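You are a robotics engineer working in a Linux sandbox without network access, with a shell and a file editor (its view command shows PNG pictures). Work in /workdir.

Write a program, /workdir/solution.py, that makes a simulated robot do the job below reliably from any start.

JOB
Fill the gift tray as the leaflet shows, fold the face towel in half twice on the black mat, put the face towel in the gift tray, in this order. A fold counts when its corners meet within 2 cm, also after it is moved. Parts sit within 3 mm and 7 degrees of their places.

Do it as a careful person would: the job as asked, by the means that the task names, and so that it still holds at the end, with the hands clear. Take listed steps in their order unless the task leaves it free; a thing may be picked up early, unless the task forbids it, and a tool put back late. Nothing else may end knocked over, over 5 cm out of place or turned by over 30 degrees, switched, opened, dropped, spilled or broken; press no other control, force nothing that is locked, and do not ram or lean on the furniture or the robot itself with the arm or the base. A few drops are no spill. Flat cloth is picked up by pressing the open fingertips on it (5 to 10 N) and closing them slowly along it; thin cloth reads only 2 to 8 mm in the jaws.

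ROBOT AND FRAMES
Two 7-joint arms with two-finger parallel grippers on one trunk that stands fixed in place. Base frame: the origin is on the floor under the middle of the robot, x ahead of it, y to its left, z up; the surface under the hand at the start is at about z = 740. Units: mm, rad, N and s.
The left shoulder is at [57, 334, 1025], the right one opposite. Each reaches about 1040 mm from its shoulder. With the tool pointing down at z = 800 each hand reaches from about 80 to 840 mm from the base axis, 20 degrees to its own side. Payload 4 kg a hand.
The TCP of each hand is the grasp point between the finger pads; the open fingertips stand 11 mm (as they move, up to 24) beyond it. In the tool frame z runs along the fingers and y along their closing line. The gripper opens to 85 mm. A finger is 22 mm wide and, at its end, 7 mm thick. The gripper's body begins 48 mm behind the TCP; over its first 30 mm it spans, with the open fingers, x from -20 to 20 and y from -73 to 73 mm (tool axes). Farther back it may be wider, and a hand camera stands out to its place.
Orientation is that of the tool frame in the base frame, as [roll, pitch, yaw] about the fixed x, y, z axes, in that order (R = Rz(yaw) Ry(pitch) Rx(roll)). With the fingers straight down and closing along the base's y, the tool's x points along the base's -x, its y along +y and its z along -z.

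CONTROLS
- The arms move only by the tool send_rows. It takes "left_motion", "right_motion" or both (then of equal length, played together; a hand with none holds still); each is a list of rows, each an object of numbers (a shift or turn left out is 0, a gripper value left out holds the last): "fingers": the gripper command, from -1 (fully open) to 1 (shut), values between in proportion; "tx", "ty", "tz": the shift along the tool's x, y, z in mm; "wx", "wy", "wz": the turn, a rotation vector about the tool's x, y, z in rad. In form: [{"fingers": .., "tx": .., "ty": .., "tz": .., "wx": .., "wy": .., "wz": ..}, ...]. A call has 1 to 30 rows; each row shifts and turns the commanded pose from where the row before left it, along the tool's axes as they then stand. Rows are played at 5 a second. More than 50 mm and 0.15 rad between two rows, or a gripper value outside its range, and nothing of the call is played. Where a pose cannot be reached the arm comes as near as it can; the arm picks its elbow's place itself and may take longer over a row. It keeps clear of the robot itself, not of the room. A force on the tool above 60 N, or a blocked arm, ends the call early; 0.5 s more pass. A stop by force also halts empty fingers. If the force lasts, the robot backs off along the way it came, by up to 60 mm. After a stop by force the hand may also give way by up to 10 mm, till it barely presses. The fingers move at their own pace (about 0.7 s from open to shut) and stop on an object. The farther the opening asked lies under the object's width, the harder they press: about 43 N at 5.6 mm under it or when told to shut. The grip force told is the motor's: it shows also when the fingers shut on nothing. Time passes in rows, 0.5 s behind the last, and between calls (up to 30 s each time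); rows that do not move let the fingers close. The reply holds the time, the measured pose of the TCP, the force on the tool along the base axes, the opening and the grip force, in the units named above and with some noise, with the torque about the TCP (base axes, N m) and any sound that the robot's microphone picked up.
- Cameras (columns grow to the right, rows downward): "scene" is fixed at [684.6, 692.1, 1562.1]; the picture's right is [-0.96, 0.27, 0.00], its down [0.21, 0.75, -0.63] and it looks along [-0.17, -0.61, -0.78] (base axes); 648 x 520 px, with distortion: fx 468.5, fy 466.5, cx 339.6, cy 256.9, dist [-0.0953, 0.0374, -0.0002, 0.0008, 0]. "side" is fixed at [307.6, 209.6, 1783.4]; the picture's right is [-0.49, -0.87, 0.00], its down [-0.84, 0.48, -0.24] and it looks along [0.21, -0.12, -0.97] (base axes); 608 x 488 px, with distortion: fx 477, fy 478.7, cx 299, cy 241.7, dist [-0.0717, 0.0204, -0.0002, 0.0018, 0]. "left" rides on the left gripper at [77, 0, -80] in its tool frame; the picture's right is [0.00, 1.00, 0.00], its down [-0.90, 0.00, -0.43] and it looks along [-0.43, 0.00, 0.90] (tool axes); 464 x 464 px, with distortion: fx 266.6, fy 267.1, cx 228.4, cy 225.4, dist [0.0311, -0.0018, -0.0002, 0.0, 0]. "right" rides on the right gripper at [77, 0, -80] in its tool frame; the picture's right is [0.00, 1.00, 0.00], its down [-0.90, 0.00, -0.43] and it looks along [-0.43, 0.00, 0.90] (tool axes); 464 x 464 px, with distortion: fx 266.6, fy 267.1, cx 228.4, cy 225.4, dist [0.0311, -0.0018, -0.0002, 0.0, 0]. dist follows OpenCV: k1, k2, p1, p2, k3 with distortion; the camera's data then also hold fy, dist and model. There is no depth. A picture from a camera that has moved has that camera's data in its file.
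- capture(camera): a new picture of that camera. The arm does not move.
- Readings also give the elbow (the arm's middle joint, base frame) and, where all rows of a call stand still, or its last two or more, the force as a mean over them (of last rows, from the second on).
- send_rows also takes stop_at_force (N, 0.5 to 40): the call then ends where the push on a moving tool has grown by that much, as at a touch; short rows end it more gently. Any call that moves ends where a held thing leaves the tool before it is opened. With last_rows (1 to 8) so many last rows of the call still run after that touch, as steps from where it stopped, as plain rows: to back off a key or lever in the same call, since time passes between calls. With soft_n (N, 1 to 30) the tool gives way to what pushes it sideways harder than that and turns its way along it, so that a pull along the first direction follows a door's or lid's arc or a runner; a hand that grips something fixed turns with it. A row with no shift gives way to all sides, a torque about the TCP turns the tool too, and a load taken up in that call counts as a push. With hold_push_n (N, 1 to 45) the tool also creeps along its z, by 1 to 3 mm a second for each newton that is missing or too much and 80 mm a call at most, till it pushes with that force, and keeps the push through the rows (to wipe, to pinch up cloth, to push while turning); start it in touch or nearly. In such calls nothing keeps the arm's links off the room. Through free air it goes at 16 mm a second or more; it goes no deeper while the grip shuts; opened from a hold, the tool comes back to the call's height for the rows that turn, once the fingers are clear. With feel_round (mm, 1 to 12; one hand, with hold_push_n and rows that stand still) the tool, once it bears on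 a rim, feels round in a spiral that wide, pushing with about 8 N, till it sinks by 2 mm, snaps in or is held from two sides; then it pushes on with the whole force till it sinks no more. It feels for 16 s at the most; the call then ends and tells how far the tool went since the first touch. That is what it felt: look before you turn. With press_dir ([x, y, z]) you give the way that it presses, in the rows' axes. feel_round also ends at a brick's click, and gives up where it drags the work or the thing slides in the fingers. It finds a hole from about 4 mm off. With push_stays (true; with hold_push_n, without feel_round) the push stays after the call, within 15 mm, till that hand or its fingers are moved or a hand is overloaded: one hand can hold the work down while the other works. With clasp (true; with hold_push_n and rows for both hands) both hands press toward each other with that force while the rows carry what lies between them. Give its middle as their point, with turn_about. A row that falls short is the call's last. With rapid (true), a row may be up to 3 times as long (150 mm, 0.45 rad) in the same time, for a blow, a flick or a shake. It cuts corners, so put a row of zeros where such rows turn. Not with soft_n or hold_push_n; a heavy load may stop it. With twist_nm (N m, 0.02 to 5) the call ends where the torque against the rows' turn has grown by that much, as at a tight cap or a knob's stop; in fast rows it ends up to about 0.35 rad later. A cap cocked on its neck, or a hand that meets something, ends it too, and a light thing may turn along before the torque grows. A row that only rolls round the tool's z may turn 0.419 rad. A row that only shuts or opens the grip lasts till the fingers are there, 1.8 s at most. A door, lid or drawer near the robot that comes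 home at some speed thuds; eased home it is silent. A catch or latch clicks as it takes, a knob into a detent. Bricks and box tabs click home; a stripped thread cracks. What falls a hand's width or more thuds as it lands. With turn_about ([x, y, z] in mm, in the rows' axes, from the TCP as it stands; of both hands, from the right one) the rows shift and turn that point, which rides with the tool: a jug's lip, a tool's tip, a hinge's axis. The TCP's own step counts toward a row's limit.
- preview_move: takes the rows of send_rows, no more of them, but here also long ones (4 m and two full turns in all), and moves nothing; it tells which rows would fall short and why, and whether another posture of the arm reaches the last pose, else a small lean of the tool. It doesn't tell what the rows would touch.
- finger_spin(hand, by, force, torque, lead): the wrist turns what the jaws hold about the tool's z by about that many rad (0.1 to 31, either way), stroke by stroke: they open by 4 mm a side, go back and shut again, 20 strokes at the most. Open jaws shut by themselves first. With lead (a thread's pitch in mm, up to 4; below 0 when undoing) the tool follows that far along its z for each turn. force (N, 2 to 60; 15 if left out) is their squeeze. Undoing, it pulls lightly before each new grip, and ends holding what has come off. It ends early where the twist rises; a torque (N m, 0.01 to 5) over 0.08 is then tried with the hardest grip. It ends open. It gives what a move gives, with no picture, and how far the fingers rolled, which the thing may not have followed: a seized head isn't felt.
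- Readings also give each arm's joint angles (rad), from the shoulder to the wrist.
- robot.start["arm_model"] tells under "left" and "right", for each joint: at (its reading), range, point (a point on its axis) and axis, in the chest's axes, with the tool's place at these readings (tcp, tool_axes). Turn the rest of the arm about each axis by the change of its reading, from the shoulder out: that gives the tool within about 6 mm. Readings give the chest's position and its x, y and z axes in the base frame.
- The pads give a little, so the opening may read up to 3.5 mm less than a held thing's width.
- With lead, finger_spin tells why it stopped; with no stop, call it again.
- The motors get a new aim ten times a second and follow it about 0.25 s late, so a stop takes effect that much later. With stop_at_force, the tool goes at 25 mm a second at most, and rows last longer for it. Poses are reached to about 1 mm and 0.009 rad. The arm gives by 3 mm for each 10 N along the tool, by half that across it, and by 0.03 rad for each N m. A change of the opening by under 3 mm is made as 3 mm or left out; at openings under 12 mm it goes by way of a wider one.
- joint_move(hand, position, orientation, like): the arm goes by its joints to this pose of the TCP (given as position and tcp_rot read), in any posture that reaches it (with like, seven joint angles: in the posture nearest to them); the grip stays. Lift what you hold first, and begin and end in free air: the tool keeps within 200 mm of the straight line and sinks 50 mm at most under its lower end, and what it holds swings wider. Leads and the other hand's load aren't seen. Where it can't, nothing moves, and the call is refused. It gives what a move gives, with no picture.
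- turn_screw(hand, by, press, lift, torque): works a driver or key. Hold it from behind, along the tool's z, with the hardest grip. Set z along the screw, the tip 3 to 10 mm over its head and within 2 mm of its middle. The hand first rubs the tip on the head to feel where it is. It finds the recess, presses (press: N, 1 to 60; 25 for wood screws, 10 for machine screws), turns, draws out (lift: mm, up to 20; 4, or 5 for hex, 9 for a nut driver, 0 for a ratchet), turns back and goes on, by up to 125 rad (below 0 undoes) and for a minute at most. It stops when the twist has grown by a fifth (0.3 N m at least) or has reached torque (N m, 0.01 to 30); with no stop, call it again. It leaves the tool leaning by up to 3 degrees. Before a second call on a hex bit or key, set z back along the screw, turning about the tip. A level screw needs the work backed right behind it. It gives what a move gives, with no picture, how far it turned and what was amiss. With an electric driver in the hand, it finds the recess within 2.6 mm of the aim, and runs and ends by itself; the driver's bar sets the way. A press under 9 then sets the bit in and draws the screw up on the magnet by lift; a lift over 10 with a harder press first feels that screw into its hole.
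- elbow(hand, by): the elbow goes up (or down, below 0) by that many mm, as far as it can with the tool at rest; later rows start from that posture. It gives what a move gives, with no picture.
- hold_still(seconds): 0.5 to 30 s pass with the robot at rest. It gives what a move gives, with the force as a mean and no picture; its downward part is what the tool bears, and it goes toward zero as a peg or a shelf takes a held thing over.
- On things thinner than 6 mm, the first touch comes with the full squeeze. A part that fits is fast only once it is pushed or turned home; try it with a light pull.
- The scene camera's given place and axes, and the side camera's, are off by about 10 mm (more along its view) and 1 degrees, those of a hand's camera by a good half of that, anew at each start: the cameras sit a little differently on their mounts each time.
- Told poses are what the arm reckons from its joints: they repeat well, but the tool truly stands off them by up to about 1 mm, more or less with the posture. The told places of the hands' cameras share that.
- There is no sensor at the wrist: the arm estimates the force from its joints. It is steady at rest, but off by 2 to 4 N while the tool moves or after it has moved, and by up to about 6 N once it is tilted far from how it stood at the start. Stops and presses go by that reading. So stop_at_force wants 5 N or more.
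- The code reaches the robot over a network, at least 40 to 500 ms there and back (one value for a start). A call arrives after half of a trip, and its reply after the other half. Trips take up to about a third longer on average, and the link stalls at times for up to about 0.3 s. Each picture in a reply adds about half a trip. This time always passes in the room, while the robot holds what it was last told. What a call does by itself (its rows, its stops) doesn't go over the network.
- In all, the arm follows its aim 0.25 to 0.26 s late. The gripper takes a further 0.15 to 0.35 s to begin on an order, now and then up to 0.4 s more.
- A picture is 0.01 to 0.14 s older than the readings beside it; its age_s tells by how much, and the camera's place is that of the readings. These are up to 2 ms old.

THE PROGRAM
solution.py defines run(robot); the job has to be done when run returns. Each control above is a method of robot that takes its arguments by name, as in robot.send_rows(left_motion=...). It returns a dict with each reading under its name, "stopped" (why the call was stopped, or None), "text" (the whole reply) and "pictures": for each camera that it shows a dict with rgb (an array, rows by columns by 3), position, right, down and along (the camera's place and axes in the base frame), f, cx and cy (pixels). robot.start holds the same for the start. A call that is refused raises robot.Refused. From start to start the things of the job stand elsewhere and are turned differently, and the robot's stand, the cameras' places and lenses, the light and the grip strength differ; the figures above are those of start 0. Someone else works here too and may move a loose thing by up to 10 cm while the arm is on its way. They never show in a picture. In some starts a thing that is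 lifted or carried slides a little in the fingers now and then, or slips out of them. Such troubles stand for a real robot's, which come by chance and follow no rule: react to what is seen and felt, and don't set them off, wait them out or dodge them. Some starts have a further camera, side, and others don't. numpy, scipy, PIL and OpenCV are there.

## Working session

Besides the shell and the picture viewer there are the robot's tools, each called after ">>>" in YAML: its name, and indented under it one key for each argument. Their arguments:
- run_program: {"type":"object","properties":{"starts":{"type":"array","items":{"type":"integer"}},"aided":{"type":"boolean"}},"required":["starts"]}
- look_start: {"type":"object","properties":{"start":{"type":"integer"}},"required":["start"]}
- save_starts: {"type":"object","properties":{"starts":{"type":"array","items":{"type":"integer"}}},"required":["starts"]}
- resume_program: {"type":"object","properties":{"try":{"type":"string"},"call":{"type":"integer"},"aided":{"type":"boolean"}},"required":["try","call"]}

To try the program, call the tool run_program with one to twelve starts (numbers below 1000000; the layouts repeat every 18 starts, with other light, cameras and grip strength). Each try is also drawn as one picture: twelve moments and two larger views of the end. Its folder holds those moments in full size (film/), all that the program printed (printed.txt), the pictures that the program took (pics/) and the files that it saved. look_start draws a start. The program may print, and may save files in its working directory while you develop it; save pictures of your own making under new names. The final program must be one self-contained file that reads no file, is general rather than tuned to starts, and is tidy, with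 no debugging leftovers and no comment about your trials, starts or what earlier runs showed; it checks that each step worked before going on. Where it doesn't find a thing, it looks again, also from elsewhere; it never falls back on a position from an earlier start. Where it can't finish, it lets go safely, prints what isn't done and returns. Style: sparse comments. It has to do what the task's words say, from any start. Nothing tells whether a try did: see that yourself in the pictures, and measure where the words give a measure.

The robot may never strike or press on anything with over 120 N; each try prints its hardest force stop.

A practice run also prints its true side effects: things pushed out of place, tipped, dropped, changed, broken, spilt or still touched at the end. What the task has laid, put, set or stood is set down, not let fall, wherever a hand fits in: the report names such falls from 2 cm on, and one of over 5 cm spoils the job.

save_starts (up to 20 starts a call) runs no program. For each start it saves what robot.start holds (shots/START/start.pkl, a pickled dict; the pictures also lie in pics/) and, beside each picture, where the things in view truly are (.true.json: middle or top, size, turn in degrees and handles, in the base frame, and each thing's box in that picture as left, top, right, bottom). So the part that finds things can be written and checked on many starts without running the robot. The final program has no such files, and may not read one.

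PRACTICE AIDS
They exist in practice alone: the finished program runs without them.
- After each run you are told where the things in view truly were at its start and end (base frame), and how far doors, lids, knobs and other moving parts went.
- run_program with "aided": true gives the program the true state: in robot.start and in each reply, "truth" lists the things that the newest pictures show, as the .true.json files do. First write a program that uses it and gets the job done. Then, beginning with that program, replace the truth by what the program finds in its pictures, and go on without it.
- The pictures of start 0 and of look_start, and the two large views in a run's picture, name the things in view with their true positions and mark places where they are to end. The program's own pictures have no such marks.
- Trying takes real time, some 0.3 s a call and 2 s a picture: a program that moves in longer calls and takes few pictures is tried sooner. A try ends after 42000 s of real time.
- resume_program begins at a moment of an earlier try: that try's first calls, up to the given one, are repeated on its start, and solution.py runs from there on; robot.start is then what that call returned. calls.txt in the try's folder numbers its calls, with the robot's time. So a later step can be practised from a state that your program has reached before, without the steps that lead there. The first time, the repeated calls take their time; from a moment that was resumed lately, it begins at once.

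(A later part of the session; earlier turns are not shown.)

```bash
cd /workdir; ls -R runs/002_start4 | head -60; cat runs/002_start4/calls.txt | cut -c1-200; head -c 5500 runs/002_start4/printed.txt
```

```text
runs/002_start4:
calls.txt
film
film.png
pics
printed.txt
solution.py

runs/002_start4/film:
00_0s.png
01_0s.png
02_6s.png
03_6s.png
04_6s.png
05_6s.png
06_13s.png
07_13s.png
08_13s.png
09_13s.png
10_13s.png
11_13s.png

runs/002_start4/pics:
000_left.json
000_left.png
000_right.json
000_right.png
000_scene.json
000_scene.png
000_side.json
000_side.png
002_right.json
002_right.png
004_left.json
004_left.png
007_left.json
007_left.png
009_left.json
009_left.png
011_left.json
011_left.png
014_left.json
014_left.png
1 1.6 s send_rows
2 1.7 s capture
3 4.5 s send_rows
4 4.7 s capture
5 5.9 s send_rows
6 6.0 s capture
7 7.8 s send_rows
8 7.9 s capture
9 10.4 s send_rows
10 10.5 s capture
11 12.9 s send_rows
12 13.0 s capture
13 13.2 s preview_move
['Refused', 'start']
t: 1.6
left_position: [480.8, 253.1, 1018.9]
left_tcp_rot: [-3.142, 0.0, -3.14]
left_ft_force: [0.5, 0.7, -0.5]
left_torque: [-0.02, 0.06, 0.01]
left_grip_width: 85.3
left_grip_force: 0.1
left_joint angles: [-0.138, 0.347, -0.44, 1.562, 0.152, 1.265, 2.815]
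left_elbow: [198.0, 355.1, 1420.9]
right_position: [560.5, -250.0, 1000.2]
right_tcp_rot: [3.138, -0.002, 3.141]
right_ft_force: [0.6, 0.3, -1.5]
right_torque: [-0.13, 0.16, 0.1]
right_grip_width: 85.3
right_grip_force: 0.0
right_joint angles: [-0.18, 0.576, -0.586, 1.316, 0.311, 1.34, 2.74]
right_elbow: [281.9, -377.0, 1380.0]
right joints allow a turn about the tool's z of: [6.283, -0.873]
chest position: [-0.1, 0.1, 1024.9]
chest axes: [[1.0, 0.0, 0.0], [0.0, 1.0, 0.0], [0.0, 0.0, 1.0]] ['stopped', 'text', 't', 'left_position', 'left_tcp_rot', 'left_ft_force', 'left_torque', 'left_grip_width', 'left_grip_force', 'left_joint angles', 'left_elbow', 'right_position', 'right_tcp_rot', 'right_ft_force', 'right_torque', 'right_grip_width', 'right_grip_force', 'right_joint angles', 'right_elbow', "right joints allow a turn about the tool's z of", 'chest position', 'chest axes', 'truth', 'pictures'] [] 1.0352489948272705
taken ['right']
t: 4.5
left_position: [699.7, 129.9, 999.8]
left_tcp_rot: [3.141, 0.497, -3.14]
left_ft_force: [0.2, 1.3, -1.3]
left_torque: [-0.07, -0.17, 0.02]
left_grip_width: 85.3
left_grip_force: 0.0
left_joint angles: [0.209, 0.614, -0.312, 1.304, 0.518, 0.841, 2.442]
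left_elbow: [297.0, 285.0, 1370.0]
right_position: [559.9, -249.8, 1000.1]
right_tcp_rot: [3.142, 0.0, 3.142]
right_ft_force: [0.8, -0.9, -1.2]
right_torque: [0.03, 0.26, 0.07]
right_grip_width: 85.3
right_grip_force: 0.0
right_joint angles: [-0.178, 0.574, -0.585, 1.321, 0.312, 1.339, 2.737]
right_elbow: [280.9, -376.0, 1380.1]
left joints allow a turn about the tool's z of: [0.873, -6.283]
chest position: [-0.1, 0.1, 1024.9]
chest axes: [[1.0, 0.0, 0.0], [0.0, 1.0, 0.0], [0.0, 0.0, 1.0]] 1.9130651950836182
t: 5.9
left_position: [760.5, 219.4, 999.8]
left_tcp_rot: [-3.135, 0.447, 3.137]
left_ft_force: [0.5, -0.5, 0.4]
left_torque: [0.07, 0.0, 0.08]
left_grip_width: 85.3
left_grip_force: 0.1
left_joint angles: [0.002, 0.733, -0.393, 1.084, 0.438, 0.953, 2.723]
left_elbow: [339.0, 336.0, 1339.1]
right_position: [559.9, -249.8, 1000.2]
right_tcp_rot: [3.142, 0.0, 3.142]
right_ft_force: [0.9, -0.8, -1.2]
right_torque: [0.03, 0.28, 0.05]
right_grip_width: 85.3
right_grip_force: 0.0
right_joint angles: [-0.178, 0.572, -0.586, 1.321, 0.312, 1.337, 2.737]
right_elbow: [279.9, -376.0, 1380.0]
left joints allow a turn about the tool's z of: [0.524, -6.283]
chest position: [-0.1, 0.1, 1024.9]
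chest axes: [[1.0, 0.0001, 0.0], [-0.0001, 1.0, 0.0001], [0.0, -0.0001, 1.0]] 0.8763070106506348
t: 7.8
left_position: [760.8, 41.5, 999.1]
left_tcp_rot: [3.138, 0.454, -3.138]
left_ft_force: [0.3, 1.4, -0.4]
left_torque: [-0.27, -0.08, 0.02]
left_grip_width: 85.3
left_grip_force: 0.0
left_joint angles: [0.367, 0.89, -0.318, 0.754, 0.517, 1.152, 2.491]
left_elbow: [366.0, 218.0, 1290.9]
right_position: [559.8, -250.1, 1000.0]
right_tcp_rot: [3.142, 0.0, 3.142]
right_ft_force: [0.8, -1.0, -0.9]
right_torque: [0.04, 0.22, 0.03]
right_grip_width: 85.3
right_grip_force: 0.0
right_joint angles: [-0.178, 0.572, -0.585, 1.321, 0.312, 1.337, 2.737]
right_elbow: [279.9, -376.0, 1380.0]
left joints allow a turn about the tool's z of: [0.698, -5.934]
chest position: [-0.1, 0.0, 1024.9]
chest axes: [[1.0, -0.0001, 0.0], [0.0001, 1.0, 0.0], [0.0, 0.0, 1.0]] 1.1386041641235352
t: 10.4
left_position: [720.6, 218.1, 929.5]
left_tcp_rot: [3.14, 0.454, -3.138]
left_ft_force: [1.0, 0.7, -1.0]
left_torque: [-0.03, 0.03, 0.1]
left_grip_width: 85.3
left_grip_force: 0.1
left_joint angles: [0.026, 0.693, -0.325, 1.388, 0.501, 0.693, 2.578]
left_elbow: [327.1, 329.1, 1350.1]
right_position: [559.9, -249.9, 999.8]
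right_tcp_rot: [3.142, 0.0, 3.142]
right_ft_force: [0.6, -1.1, -0.7]
right_torque: [0.09, 0.2, 0.05]
right_grip_width: 85.3
right_grip_force: 0.1
right_joint angles: [-0.178, 0.574, -0.586, 1.321, 0.312, 1.337, 2.737]
right_elbow: [281.0, -376.1, 1379.9]
left joints allow a turn about the tool's z of: [0.698, -6.283]
chest position: [-0.1, 0.1, 1024.9]
chest axes: [[1.0, 0.0, 0.0], [0.0, 1.0, 0.0], [0.0, 0.0, 1.0]] 1.4718027114868164
t: 12.9
left_position: [719.7, 41.2, 931.7]
left_tcp_rot: [-3.138, 0.446, -3.141]
left_ft_force: [0.4, -0.1, -0.2]
left_torque: [-0.02, 0.01, -0.05]
left_grip_width: 85.3
left_grip_force: 0.1
left_joint angles: [0.382, 0.822, -0.251, 1.103, 0.518, 0.89, 2.363]
left_elbow: [347.1, 221.0, 1312.1]
right_position: [559.9, -249.9, 999.8]
right_tcp_rot: [3.142, 0.0, 3.142]
right_ft_force: [0.5, -1.0, -0.3]
right_torque: [0.08, 0.14, 0.03]
right_grip_width: 85.3
right_grip_force: 0.0
right_joint angles: [-0.178, 0.574, -0.586, 1.321, 0.312, 1.337, 2.738]
right_elbow: [281.0, -376.1, 1379.9]
left joints allow a turn about the tool's z of: [0.873, -6.283]
chest position: [-0.1, 0.1, 1024.9]
chest axes: [[1.0, 0.0, 0.0], [0.0, 1.0, 0.0], [0.0, 0.0, 1.0]] 1.373178482055664
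{'stopped': None, 'text': 'left hand would fall short: row 1 (row 1: joint 4 at its end (1 is at the shoulder); short by 279.0 mm and 0.0 rad; no clear posture reaches the last pose from here)', 'left hand would fall short': 'row 1 (row 1: joint 4 at its end (1 is at the shoulder); short by 279.0 mm and 0.0 rad; no clear posture reaches the last pose from here)', 'truth': [{'name': 'gift tray
```

```bash
cd /workdir && python3 - <<'E'
import cv2,numpy as np
d='runs/002_start4/pics/'
ims=[cv2.resize(cv2.rotate(cv2.imread(d+f),cv2.ROTATE_180),None,fx=2,fy=2,interpolation=cv2.INTER_CUBIC) for f in ('002_right.png','004_left.png','011_left.png','014_left.png')]
cv2.imwrite('view/a.png',np.vstack([np.hstack(ims[:2]),np.hstack(ims[2:])]))
E
```

```text
(no output)
```

View /workdir/view/a.png

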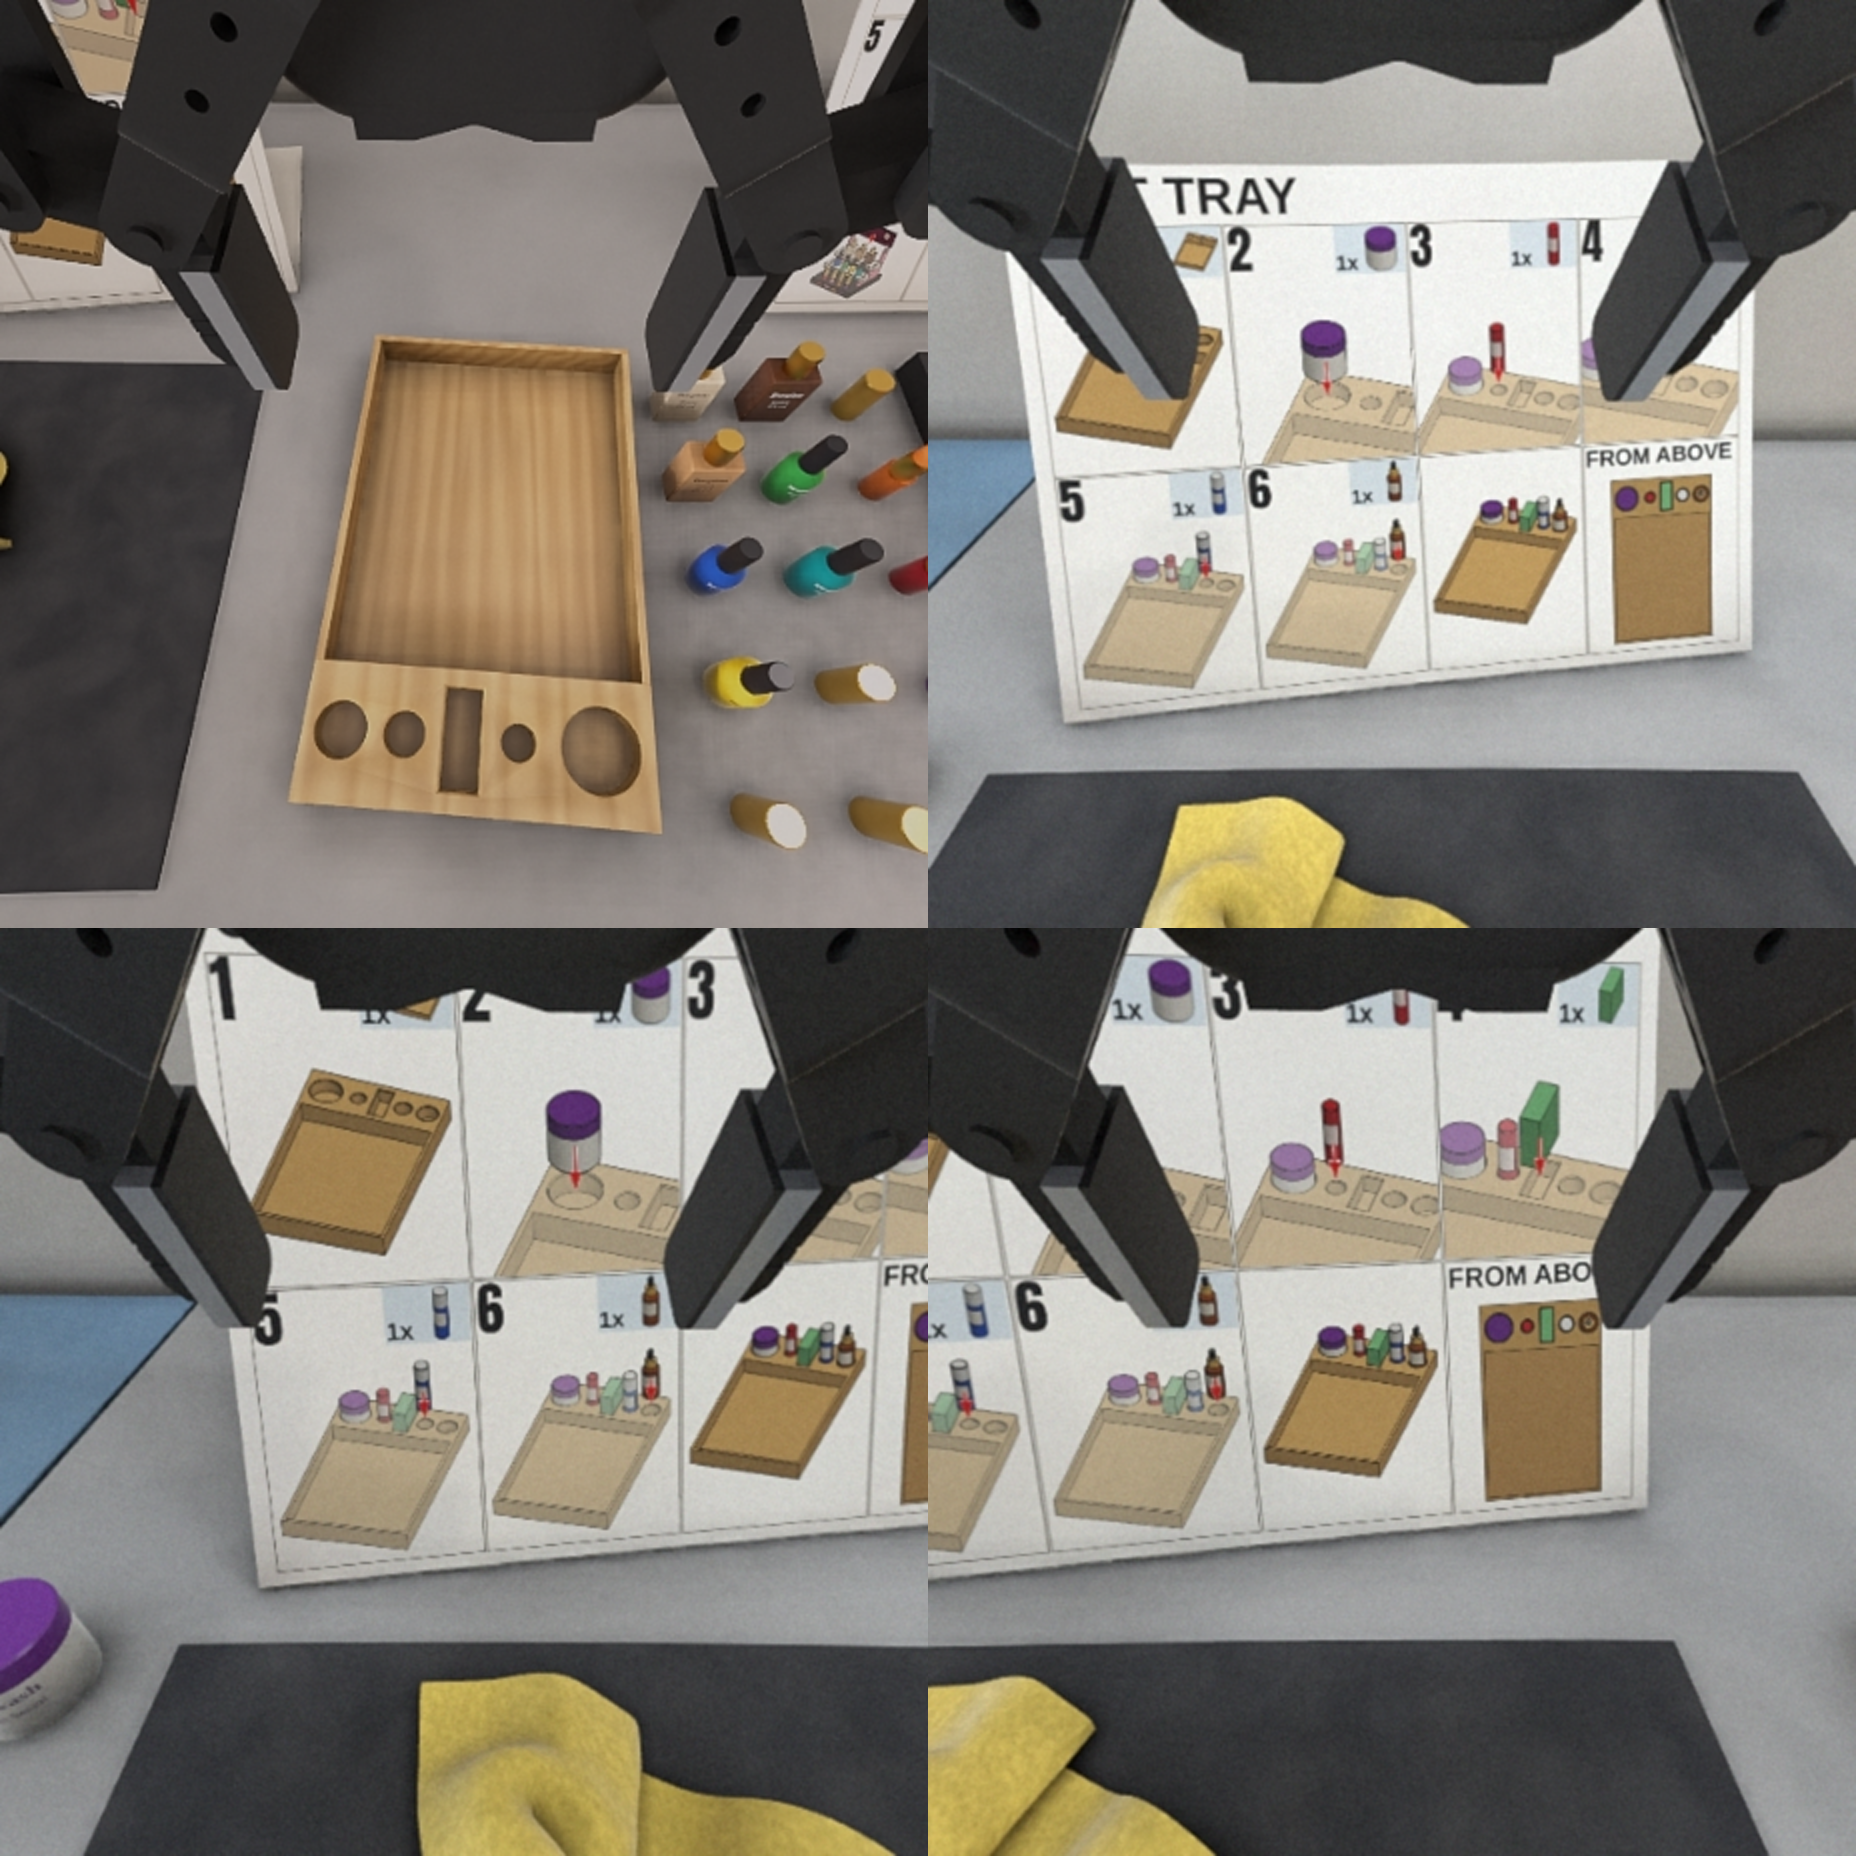

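```bash
cd /workdir && cat > dev/base.py <<'E'
import numpy as np
import cv2
from scipy.spatial.transform import Rotation as Rot

TABLE = 740.0
SIDES = ("left", "right")
KEYS = ("tx", "ty", "tz", "wx", "wy", "wz")


def unit(v):
    v = np.asarray(v, float)
    return v / (np.linalg.norm(v) + 1e-12)


def down(yaw=0.0, lean=0.0, roll=0.0):
    """Tool axes, fingers down, turned by yaw; lean tips the fingers towards the tool's -x."""
    return (Rot.from_euler("z", yaw) * Rot.from_euler("y", np.pi - lean) * Rot.from_euler("x", roll)).as_matrix()


def jaw(width):
    return float(np.clip(1 - width / 42.5, -1, 1))


class Arms:
    def __init__(self, robot):
        self.robot = robot
        self.last = robot.start
        self.aim = {}
        for s in SIDES:
            self.sync(s)

    def pos(self, s):
        return np.array(self.last[s + "_position"], float)

    def rot(self, s):
        return Rot.from_euler("xyz", self.last[s + "_tcp_rot"]).as_matrix()

    def sync(self, s):
        self.aim[s] = (self.pos(s), self.rot(s))

    def play(self, poses, **kw):
        """poses: {side: [(p, R, width or None)]}"""
        n = len(next(iter(poses.values())))
        for i in range(0, n, 30):
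            args = {}
            for s, path in poses.items():
                rows = []
                for p, R, w in path[i:i + 30]:
                    p0, R0 = self.aim[s]
                    row = dict(zip(KEYS, map(float, (*(R0.T @ (p - p0)), *Rot.from_matrix(R0.T @ R).as_rotvec()))))
                    if w is not None:
                        row["fingers"] = jaw(w)
                    rows.append(row)
                    self.aim[s] = (np.array(p, float), R)
                args[s + "_motion"] = rows
            self.last = self.robot.send_rows(**args, **kw)
            if self.last["stopped"] or 'hold_push_n' in kw:
                for s in poses:
                    self.sync(s)
            if self.last["stopped"]:
                print('STOP', self.last["stopped"])
                break
        return self.last

    def go(self, goals, step=40, n=1, **kw):
        for s, g in goals.items():
            p0, R0 = self.aim[s]
            n = int(max(n, np.ceil(np.linalg.norm(g[0] - p0) / step), np.ceil(Rot.from_matrix(R0.T @ g[1]).magnitude() / 0.14)))
        poses = {}
        for s, g in goals.items():
            p0, R0 = self.aim[s]
            w = Rot.from_matrix(R0.T @ g[1]).as_rotvec()
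            poses[s] = [(p0 + (np.asarray(g[0], float) - p0) * k / n, R0 @ Rot.from_rotvec(w * k / n).as_matrix(), g[2] if len(g) > 2 else None) for k in range(1, n + 1)]
        return self.play(poses, **kw)

    def grip(self, widths, n=1, **kw):
        poses = {}
        for s, w in widths.items():
            w0 = self.last[s + '_grip_width']
            poses[s] = [(*self.aim[s], w0 + (w - w0) * k / n) for k in range(1, n + 1)]
        return self.play(poses, **kw)
E
cat > dev/exp.py <<'E'

import time
V=lambda *a: np.array(a,float)
def towel(r):
    for t in r.get('truth',[]):
        if t['name']=='face towel': return t
def st(a,s,tag=''):
    r=a.last
    print(f"{tag} t={r['t']} {s} p={r[s+'_position']} rot={r[s+'_tcp_rot']} F={r[s+'_ft_force']} w={r[s+'_grip_width']} gf={r[s+'_grip_force']} wall={time.time()-T0:.0f}")
def tw(a,tag='',cam='scene'):
    r=a.robot.capture(camera=cam); t=towel(r)
    if t is None: print(tag,'no towel'); return
    c=np.array(t['own_corners'])
    print(tag,'TOWEL',c.astype(int).tolist(),t['lies_open'],'top',t['top_z'],'sides',np.round(np.linalg.norm(c-np.roll(c,-1,0),axis=1)).tolist())
    return c
T0=time.time()
E
cat > dev/mk.sh <<'E'
#!/bin/bash
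cd /workdir; cat dev/base.py dev/exp.py - > solution.py
E
chmod +x dev/mk.sh
cat > dev/sheet.py <<'E'
import sys,glob,cv2,numpy as np,os
# sheet.py RUN cols size [patterns...]
run=sys.argv[1]
if not os.path.isdir(run): run=sorted(glob.glob(f'/workdir/runs/{run}*'))[-1]
cols=int(sys.argv[2]); size=int(sys.argv[3]); pats=sys.argv[4:] or ['*']
fs=[]
for p in pats:
    if ':' in p:
        a,b,*c=p.split(':'); fs+=[f for f in sorted(glob.glob(f'{run}/pics/*{c[0] if c else ""}.png')) if int(a)<=int(os.path.basename(f).split('_')[0])<=int(b)]
    elif p.startswith('@'): fs+=sorted(glob.glob(f'{run}/{p[1:]}'))
    else: fs+=[f for f in sorted(glob.glob(f'{run}/pics/{p}.png')) if not os.path.basename(f).startswith('000')]
ims=[]
for f in fs:
    im=cv2.imread(f)
    if f.endswith(('_left.png','_right.png')): im=cv2.rotate(im,cv2.ROTATE_180)
    k=size/max(im.shape[:2]); im=cv2.resize(im,None,fx=k,fy=k,interpolation=cv2.INTER_AREA if k<1 else cv2.INTER_CUBIC)
    o=np.zeros((size,size,3),np.uint8); o[:im.shape[0],:im.shape[1]]=im[:size,:size]
    cv2.putText(o,os.path.basename(f)[:-4],(3,14),0,0.5,(0,0,255),1,cv2.LINE_AA); ims.append(o)
while len(ims)%cols: ims.append(np.zeros_like(ims[0]))
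cv2.imwrite('/workdir/view/a.png',np.vstack([np.hstack(ims[i:i+cols]) for i in range(0,len(ims),cols)]))
print(run,len(fs))
E
dev/mk.sh <<'E'
def run(robot):
    a = Arms(robot)
    c = tw(a,'start')
    a.go({'left':(V(600,200,900),down(0)),'right':(V(450,-300,1050),down(0))}); robot.capture(camera='left')
    g = c[2]+unit(np.r_[(c.mean(0)-c[2])[:2],0])*30
    yaw=np.deg2rad(-50+180)
    a.go({'left':(V(g[0],g[1],850),down(0),36)}); st(a,'left','above')
    a.go({'left':(V(g[0],g[1],780),down(0))}); st(a,'left','near'); robot.capture(camera='left')
    a.go({'left':(V(g[0],g[1],755),down(0))},step=3,stop_at_force=6); st(a,'left','touch')
    robot.capture(camera='left')
    a.grip({'left':0},n=8,hold_push_n=7); st(a,'left','pinch'); print(a.last['text'][-300:])
    robot.capture(camera='left')
    a.go({'left':(V(g[0],g[1],820),down(0))},step=15); st(a,'left','lift'); robot.capture(camera='left'); tw(a)
    a.go({'left':(V(600,130,1150),down(0))},step=25); st(a,'left','hang'); robot.capture(camera='left'); tw(a)
    a.last=robot.hold_still(seconds=2); tw(a); st(a,'left')
    a.go({'right':(V(500,-130,950),down(1.2,0.9))}); st(a,'right'); tw(a,cam='right')
    a.go({'left':(V(600,50,1050),down(0))},step=25); tw(a)
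    a.go({'left':(V(600,330,800),down(0))},step=20); tw(a); st(a,'left')
    a.grip({'left':40}); a.go({'left':(V(600,330,900),down(0),85)}); a.go({'left':(V(570,150,980),down(0))}); tw(a,cam='left');tw(a)
E
```

```text
(no output)
```

>>> run_program:
  starts: [4]
  aided: true

```text
start 4: the program ran to its end; ended at 41 s after 29 calls; force stops 0; side effects: none; picture: runs/003_start4/film.png
truly, at the start (base frame, mm): gift tray middle [593.0, -261.0, 755.0], turned 86.0 degrees; face cream jar middle [729.0, 394.0, 762.0], turned -72.0 degrees; serum bottle middle [526.0, 377.0, 784.0], turned -140.0 degrees; wrapped soap middle [459.0, 387.0, 765.0], turned -97.0 degrees; lip balm middle [574.0, 370.0, 773.0], turned 128.0 degrees; roll-on perfume middle [619.0, 383.0, 780.0], turned -17.0 degrees; face towel middle [605.0, 156.0, 762.0], its own corners [[529.0, 155.0, 745.0], [593.0, 57.0, 747.0], [725.0, 237.0, 745.0], [512.0, 150.0, 764.0]], 30% lying open; black mat top [575.0, 130.0, 742.0], turned 90.0 degrees; gift tray top [625.0, -263.0, 745.0], turned -94.0 degrees; saddle hook middle [506.0, 535.0, 771.0], turned -90.0 degrees; saddle hook middle [506.0, 580.0, 771.0], turned -90.0 degrees; lipstick cap middle [440.0, -405.0, 760.0], turned 90.0 degrees; rack post middle [655.0, 555.0, 818.0], turned 90.0 degrees; yellow nail polish middle [506.0, -405.0, 774.0], turned -90.0 degrees; hook holder middle [527.0, 580.0, 760.0], turned -90.0 degrees; blue nail polish middle [572.0, -405.0, 774.0], turned -90.0 degrees
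truly, at the end (base frame, mm): gift tray middle [593.0, -261.0, 755.0], turned 86.0 degrees; face cream jar middle [729.0, 394.0, 762.0], turned -72.0 degrees; serum bottle middle [526.0, 377.0, 784.0], turned -140.0 degrees; wrapped soap middle [459.0, 387.0, 765.0], turned -97.0 degrees; lip balm middle [574.0, 370.0, 773.0], turned 128.0 degrees; roll-on perfume middle [619.0, 383.0, 780.0], turned -17.0 degrees; face towel middle [576.0, 190.0, 760.0], its own corners [[556.0, 198.0, 745.0], [591.0, 56.0, 780.0], [620.0, 344.0, 767.0], [533.0, 165.0, 751.0]], 33% lying open; black mat top [575.0, 130.0, 742.0], turned 90.0 degrees; gift tray top [625.0, -263.0, 745.0], turned -94.0 degrees; yellow nail polish middle [506.0, -405.0, 774.0], turned -90.0 degrees; lipstick cap middle [440.0, -405.0, 760.0], turned 90.0 degrees; gift tray leaflet middle [890.0, 120.0, 873.0], turned -83.0 degrees; beige foundation bottle middle [638.0, -405.0, 776.0], turned -90.0 degrees; cream foundation bottle middle [704.0, -405.0, 776.0], turned -90.0 degrees; lipstick cap middle [506.0, -470.0, 760.0], turned 90.0 degrees; lipstick cap middle [440.0, -470.0, 760.0], turned 90.0 degrees
[512, 150, 764]] 0.3 top 802.0 sides [117.0, 223.0, 231.0, 26.0]
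above t=5.2 left p=[699.8, 220.4, 849.9] rot=[-3.142, -0.003, 3.142] F=[0.4, 1.3, -0.3] w=36.5 gf=0.0 wall=4
near t=6.2 left p=[699.9, 220.7, 779.0] rot=[-3.142, -0.002, -3.14] F=[0.3, -0.1, 0.6] w=36.5 gf=0.1 wall=5
STOP stopped in row 7 (left hand): the force on the tool changed by as much as was asked; the commanded pose now lies on the row's line, as far along as the tool got
touch t=8.4 left p=[700.4, 220.3, 768.6] rot=[-3.138, 0.0, -3.141] F=[-0.8, 0.4, 3.4] w=36.5 gf=0.2 wall=11
pinch t=16.8 left p=[701.7, 218.2, 769.3] rot=[-3.133, 0.004, 3.136] F=[2.0, -1.4, 7.2] w=7.5 gf=10.1 wall=40
ip_force: 0.0
right_joint angles: [-0.387, 0.258, -0.597, 1.595, 0.147, 1.333, 2.911]
right_elbow: [154.1, -375.1, 1433.0]
left joints allow a turn about the tool's z of: [0.349, -6.283]
chest position: [-0.2, 0.0, 1024.9]
chest axes: [[1.0, 0.0, 0.0001], [0.0, 1.0, 0.0001], [-0.0001, -0.0001, 1.0]]
lift t=18.4 left p=[698.6, 222.7, 815.6] rot=[3.134, -0.007, -3.14] F=[1.7, 0.8, -0.7] w=6.7 gf=7.8 wall=46
 TOWEL [[529, 155, 745], [593, 57, 747], [721, 227, 797], [502, 178, 771]] 0.3 top 810.0 sides [117.0, 219.0, 226.0, 44.0]
hang t=22.3 left p=[600.0, 129.8, 1144.5] rot=[3.134, -0.007, -3.14] F=[1.4, 0.7, -0.2] w=6.7 gf=7.7 wall=59
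 TOWEL [[538, 158, 745], [571, 36, 818], [622, 133, 1126], [553, 134, 932]] 0.13 top 1138.0 sides [146.0, 327.0, 206.0, 189.0]
 TOWEL [[558, 163, 745], [602, 59, 811], [622, 134, 1126], [559, 128, 933]] 0.14 top 1138.0 sides [131.0, 324.0, 203.0, 191.0]
 t=25.3 left p=[599.8, 129.8, 1145.0] rot=[3.134, -0.007, -3.14] F=[1.5, 0.0, -0.2] w=6.7 gf=8.0 wall=69
 t=29.3 right p=[499.5, -130.2, 950.2] rot=[3.141, 0.9, -1.941] F=[-0.3, 0.9, -1.2] w=85.3 gf=0.1 wall=79
 TOWEL [[558, 163, 745], [590, 42, 815], [622, 134, 1126], [553, 135, 933]] 0.14 top 1138.0 sides [143.0, 326.0, 205.0, 190.0]
 TOWEL [[557, 163, 745], [608, 9, 746], [622, 54, 1026], [552, 89, 837]] 0.17 top 1037.0 sides [162.0, 284.0, 205.0, 118.0]
 TOWEL [[556, 198, 745], [586, 60, 787], [619, 336, 777], [533, 165, 751]] 0.32 top 800.0 sides [147.0, 278.0, 193.0, 41.0]
 t=35.9 left p=[596.8, 331.7, 794.9] rot=[3.136, -0.007, -3.14] F=[-0.6, 1.0, 0.6] w=6.7 gf=8.0 wall=104
 TOWEL [[556, 198, 745], [591, 56, 780], [620, 344, 767], [533, 165, 751]] 0.33 top 798.0 sides [150.0, 290.0, 200.0, 41.0]
 TOWEL [[556, 198, 745], [591, 56, 780], [620, 344, 767], [533, 165, 751]] 0.33 top 798.0 sides [150.0, 290.0, 200.0, 41.0]
```

```bash
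cd /workdir; python3 dev/sheet.py 003 4 400
```

```text
/workdir/runs/003_start4 15
```

View /workdir/view/a.png

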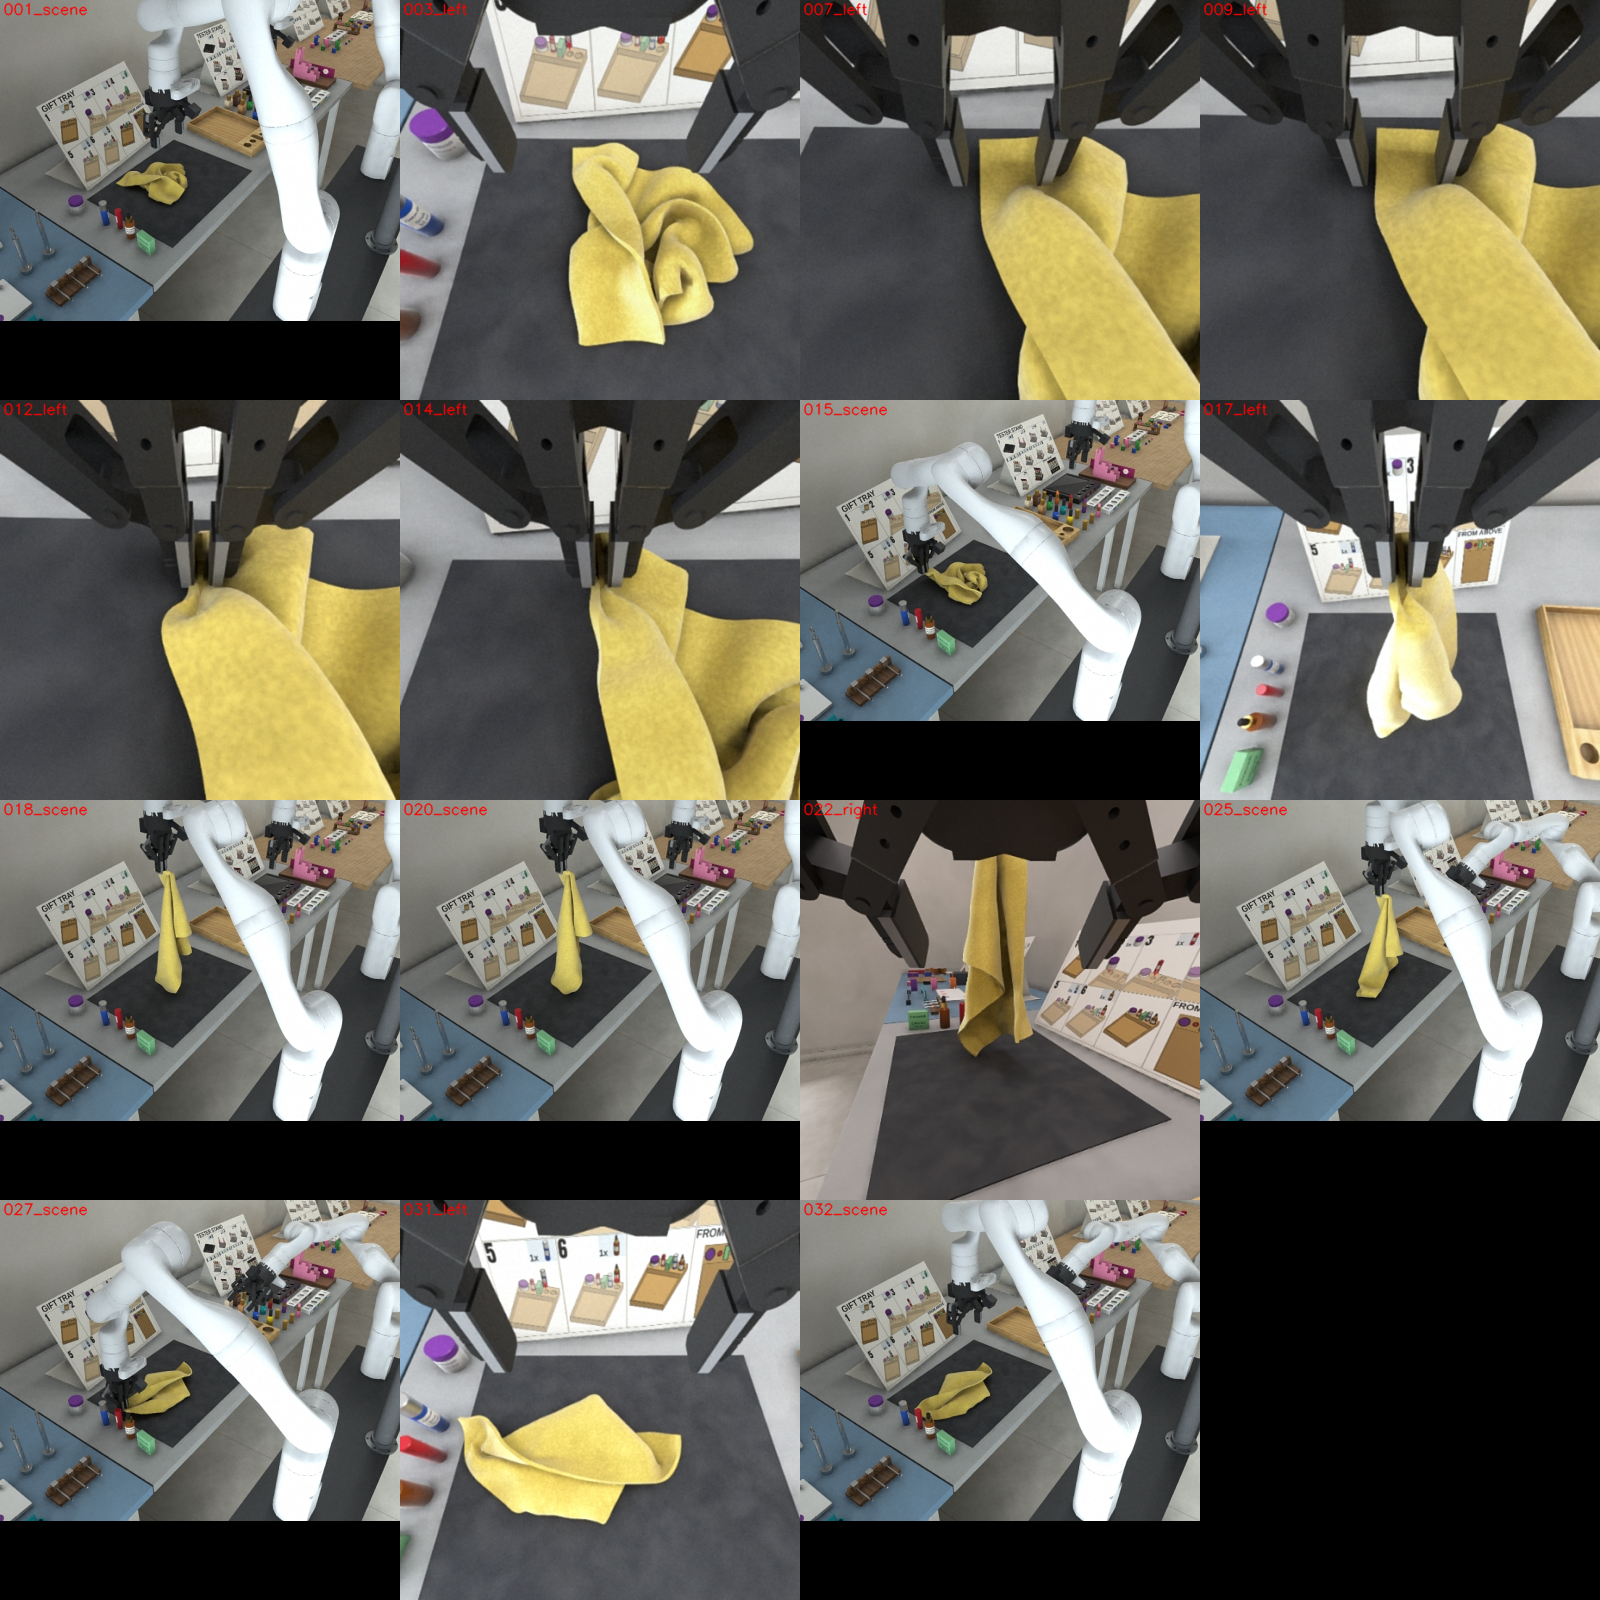

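```bash
cd /workdir && cat > dev/base.py <<'E'
import numpy as np
import cv2
from scipy.spatial.transform import Rotation as Rot

TABLE = 740.0
SIDES = ("left", "right")
KEYS = ("tx", "ty", "tz", "wx", "wy", "wz")
SIGN = {"left": 1, "right": -1}
PI = np.pi


def unit(v):
    v = np.asarray(v, float)
    return v / (np.linalg.norm(v) + 1e-12)


def pose(xy, z, yaw, tilt=(0, 0)):
    return np.array([xy[0], xy[1], z, yaw, tilt[0], tilt[1]], float)


def axes(q):
    return (Rot.from_rotvec([q[5], -q[4], 0]) * Rot.from_euler("yz", [PI, q[3]])).as_matrix()


def jaw(width):
    return float(np.clip(1 - width / 42.5, -1, 1))


class Arms:
    def __init__(self, robot):
        self.robot = robot
        self.last = robot.start
        self.aim = {}
        for s in SIDES:
            j7 = self.last[s + "_joint angles"][6]
            self.aim[s] = np.array([0, 0, 0, SIGN[s] * (2.7 - j7), 0, 0])
            self.sync(s)

    def measured(self, s):
        R = Rot.from_euler("xyz", self.last[s + "_tcp_rot"]).as_matrix()
        z = R[:, 2]
        tilt = unit(z[:2]) * np.arccos(np.clip(-z[2], -1, 1))
        x = Rot.from_rotvec([-tilt[1], tilt[0], 0]).apply(R[:, 0])
        near = self.aim[s][3]
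        yaw = near + (np.arctan2(-x[1], -x[0]) - near + PI) % (2 * PI) - PI
        return np.r_[self.last[s + "_position"], yaw, tilt]

    def sync(self, s):
        self.aim[s] = self.measured(s)

    def play(self, paths, widths=None, **kw):
        n = len(next(iter(paths.values())))
        for i in range(0, n, 30):
            args = {}
            for s, path in paths.items():
                rows = []
                for k in range(i, min(n, i + 30)):
                    q, R0 = path[k], axes(self.aim[s])
                    step = (*(R0.T @ (q[:3] - self.aim[s][:3])), *Rot.from_matrix(R0.T @ axes(q)).as_rotvec())
                    rows.append(dict(zip(KEYS, map(float, step))))
                    if widths and s in widths:
                        rows[-1]["fingers"] = jaw(np.broadcast_to(widths[s], n)[k])
                    self.aim[s] = np.array(q, float)
                args[s + "_motion"] = rows
            self.last = self.robot.send_rows(**args, **kw)
            if self.last["stopped"] or 'hold_push_n' in kw:
                for s in paths:
                    self.sync(s)
            if self.last["stopped"]:
                print('STOP', self.last["stopped"][:100])
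                break
        return self.last

    def go(self, goals, widths=None, step=40, n=1, rest=0, **kw):
        for s, g in goals.items():
            d = g - self.aim[s]
            n = int(max(n, np.ceil(np.linalg.norm(d[:3]) / step), np.ceil((abs(d[3]) + np.linalg.norm(d[4:])) / 0.14)))
        return self.play({s: [self.aim[s] + (g - self.aim[s]) * min(k / n, 1) for k in range(1, n + rest + 1)] for s, g in goals.items()}, widths, **kw)

    def grip(self, widths, n=1, **kw):
        ramps = {s: np.linspace(self.last[s + '_grip_width'], w, n + 1)[1:] for s, w in widths.items()}
        return self.play({s: [self.aim[s]] * n for s in widths}, ramps, **kw)
E
cat >> dev/exp.py <<'E'
def yaw_for(s,close_dir,near=None):
    y=(np.arctan2(close_dir[1],close_dir[0])-PI/2)
    c=[y+k*PI for k in range(-4,5)]
    c=[v for v in c if -0.15<SIGN[s]*v<5.2]
    near=SIGN[s]*0.8 if near is None else near
    return min(c,key=lambda v:abs(v-near))
def pinch(a,tg,w=36,F=7,n=5):
    a.go({s:pose(p,830,y) for s,(p,y) in tg.items()},{s:w for s in tg})
    a.go({s:pose(p,776,y) for s,(p,y) in tg.items()},step=25)
    for s in tg:
        a.go({s:a.aim[s]-[0,0,16,0,0,0]},step=4,stop_at_force=5); st(a,s,'touch')
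        a.grip({s:0},n=n,hold_push_n=F); st(a,s,'pinch')
        a.aim[s][4:]=0
def top(a,s,xy,z=1020,tag='',yaw=0):
    a.go({s:pose(xy,z,yaw)},{s:85}); return tw(a,tag,cam=s)
E
dev/mk.sh <<'E'
def run(robot):
    a = Arms(robot)
    c = tw(a,'start')
    mat=[t for t in robot.start['truth'] if t['name']=='black mat'][0]['top']; mx,my=mat[:2]
    u=unit((c.mean(0)-c[2])[:2]); n=V(-u[1],u[0])
    a.go({'right':pose((450,my-350),1000,0)})
    pinch(a,{'left':(c[2,:2]+u*25,yaw_for('left',n))})
    a.go({'left':a.aim['left']+[0,0,60,0,0,0]},step=20)
    a.go({'left':pose((mx,my-200),1160,PI/2)},step=35,rest=3); tw(a,'hang'); st(a,'left')
    a.go({'left':pose((mx,my+170),800,PI/2)},step=30); st(a,'left'); 
    a.go({'left':pose((mx,my+190),790,PI/2)},step=30); st(a,'left'); 
    c=top(a,'right',(mx-30,my-130),950,'laid')
    u=unit((c[2]-c[0])[:2]); n=V(-u[1],u[0])
    pinch(a,{'right':(c[0,:2]+u*25,yaw_for('right',n))})
    a.go({'right':a.aim['right']+[0,0,30,0,0,0]},step=20)
    a.go({'left':pose((mx+100,my+160),1000,PI/2),'right':pose((mx+100,my-160),1000,-PI/2)},step=25,rest=3); tw(a,'diag'); st(a,'left'); st(a,'right')
    a.go({'left':pose((mx+100,my+160),940,PI/2),'right':pose((mx+100,my-160),940,-PI/2)},step=25)
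    a.go({'left':pose((mx-110,my+160),775,PI/2),'right':pose((mx-110,my-160),775,-PI/2)},step=25); tw(a,'diag laid'); st(a,'left'); st(a,'right')
    a.grip({'left':40,'right':40},n=3)
    a.go({s:a.aim[s]+[0,0,60,0,0,0] for s in SIDES})
    a.go({'right':pose((450,my-350),1000,0)})
    c=top(a,'left',(mx-30,my),990,'top')
E
```

```text
(no output)
```

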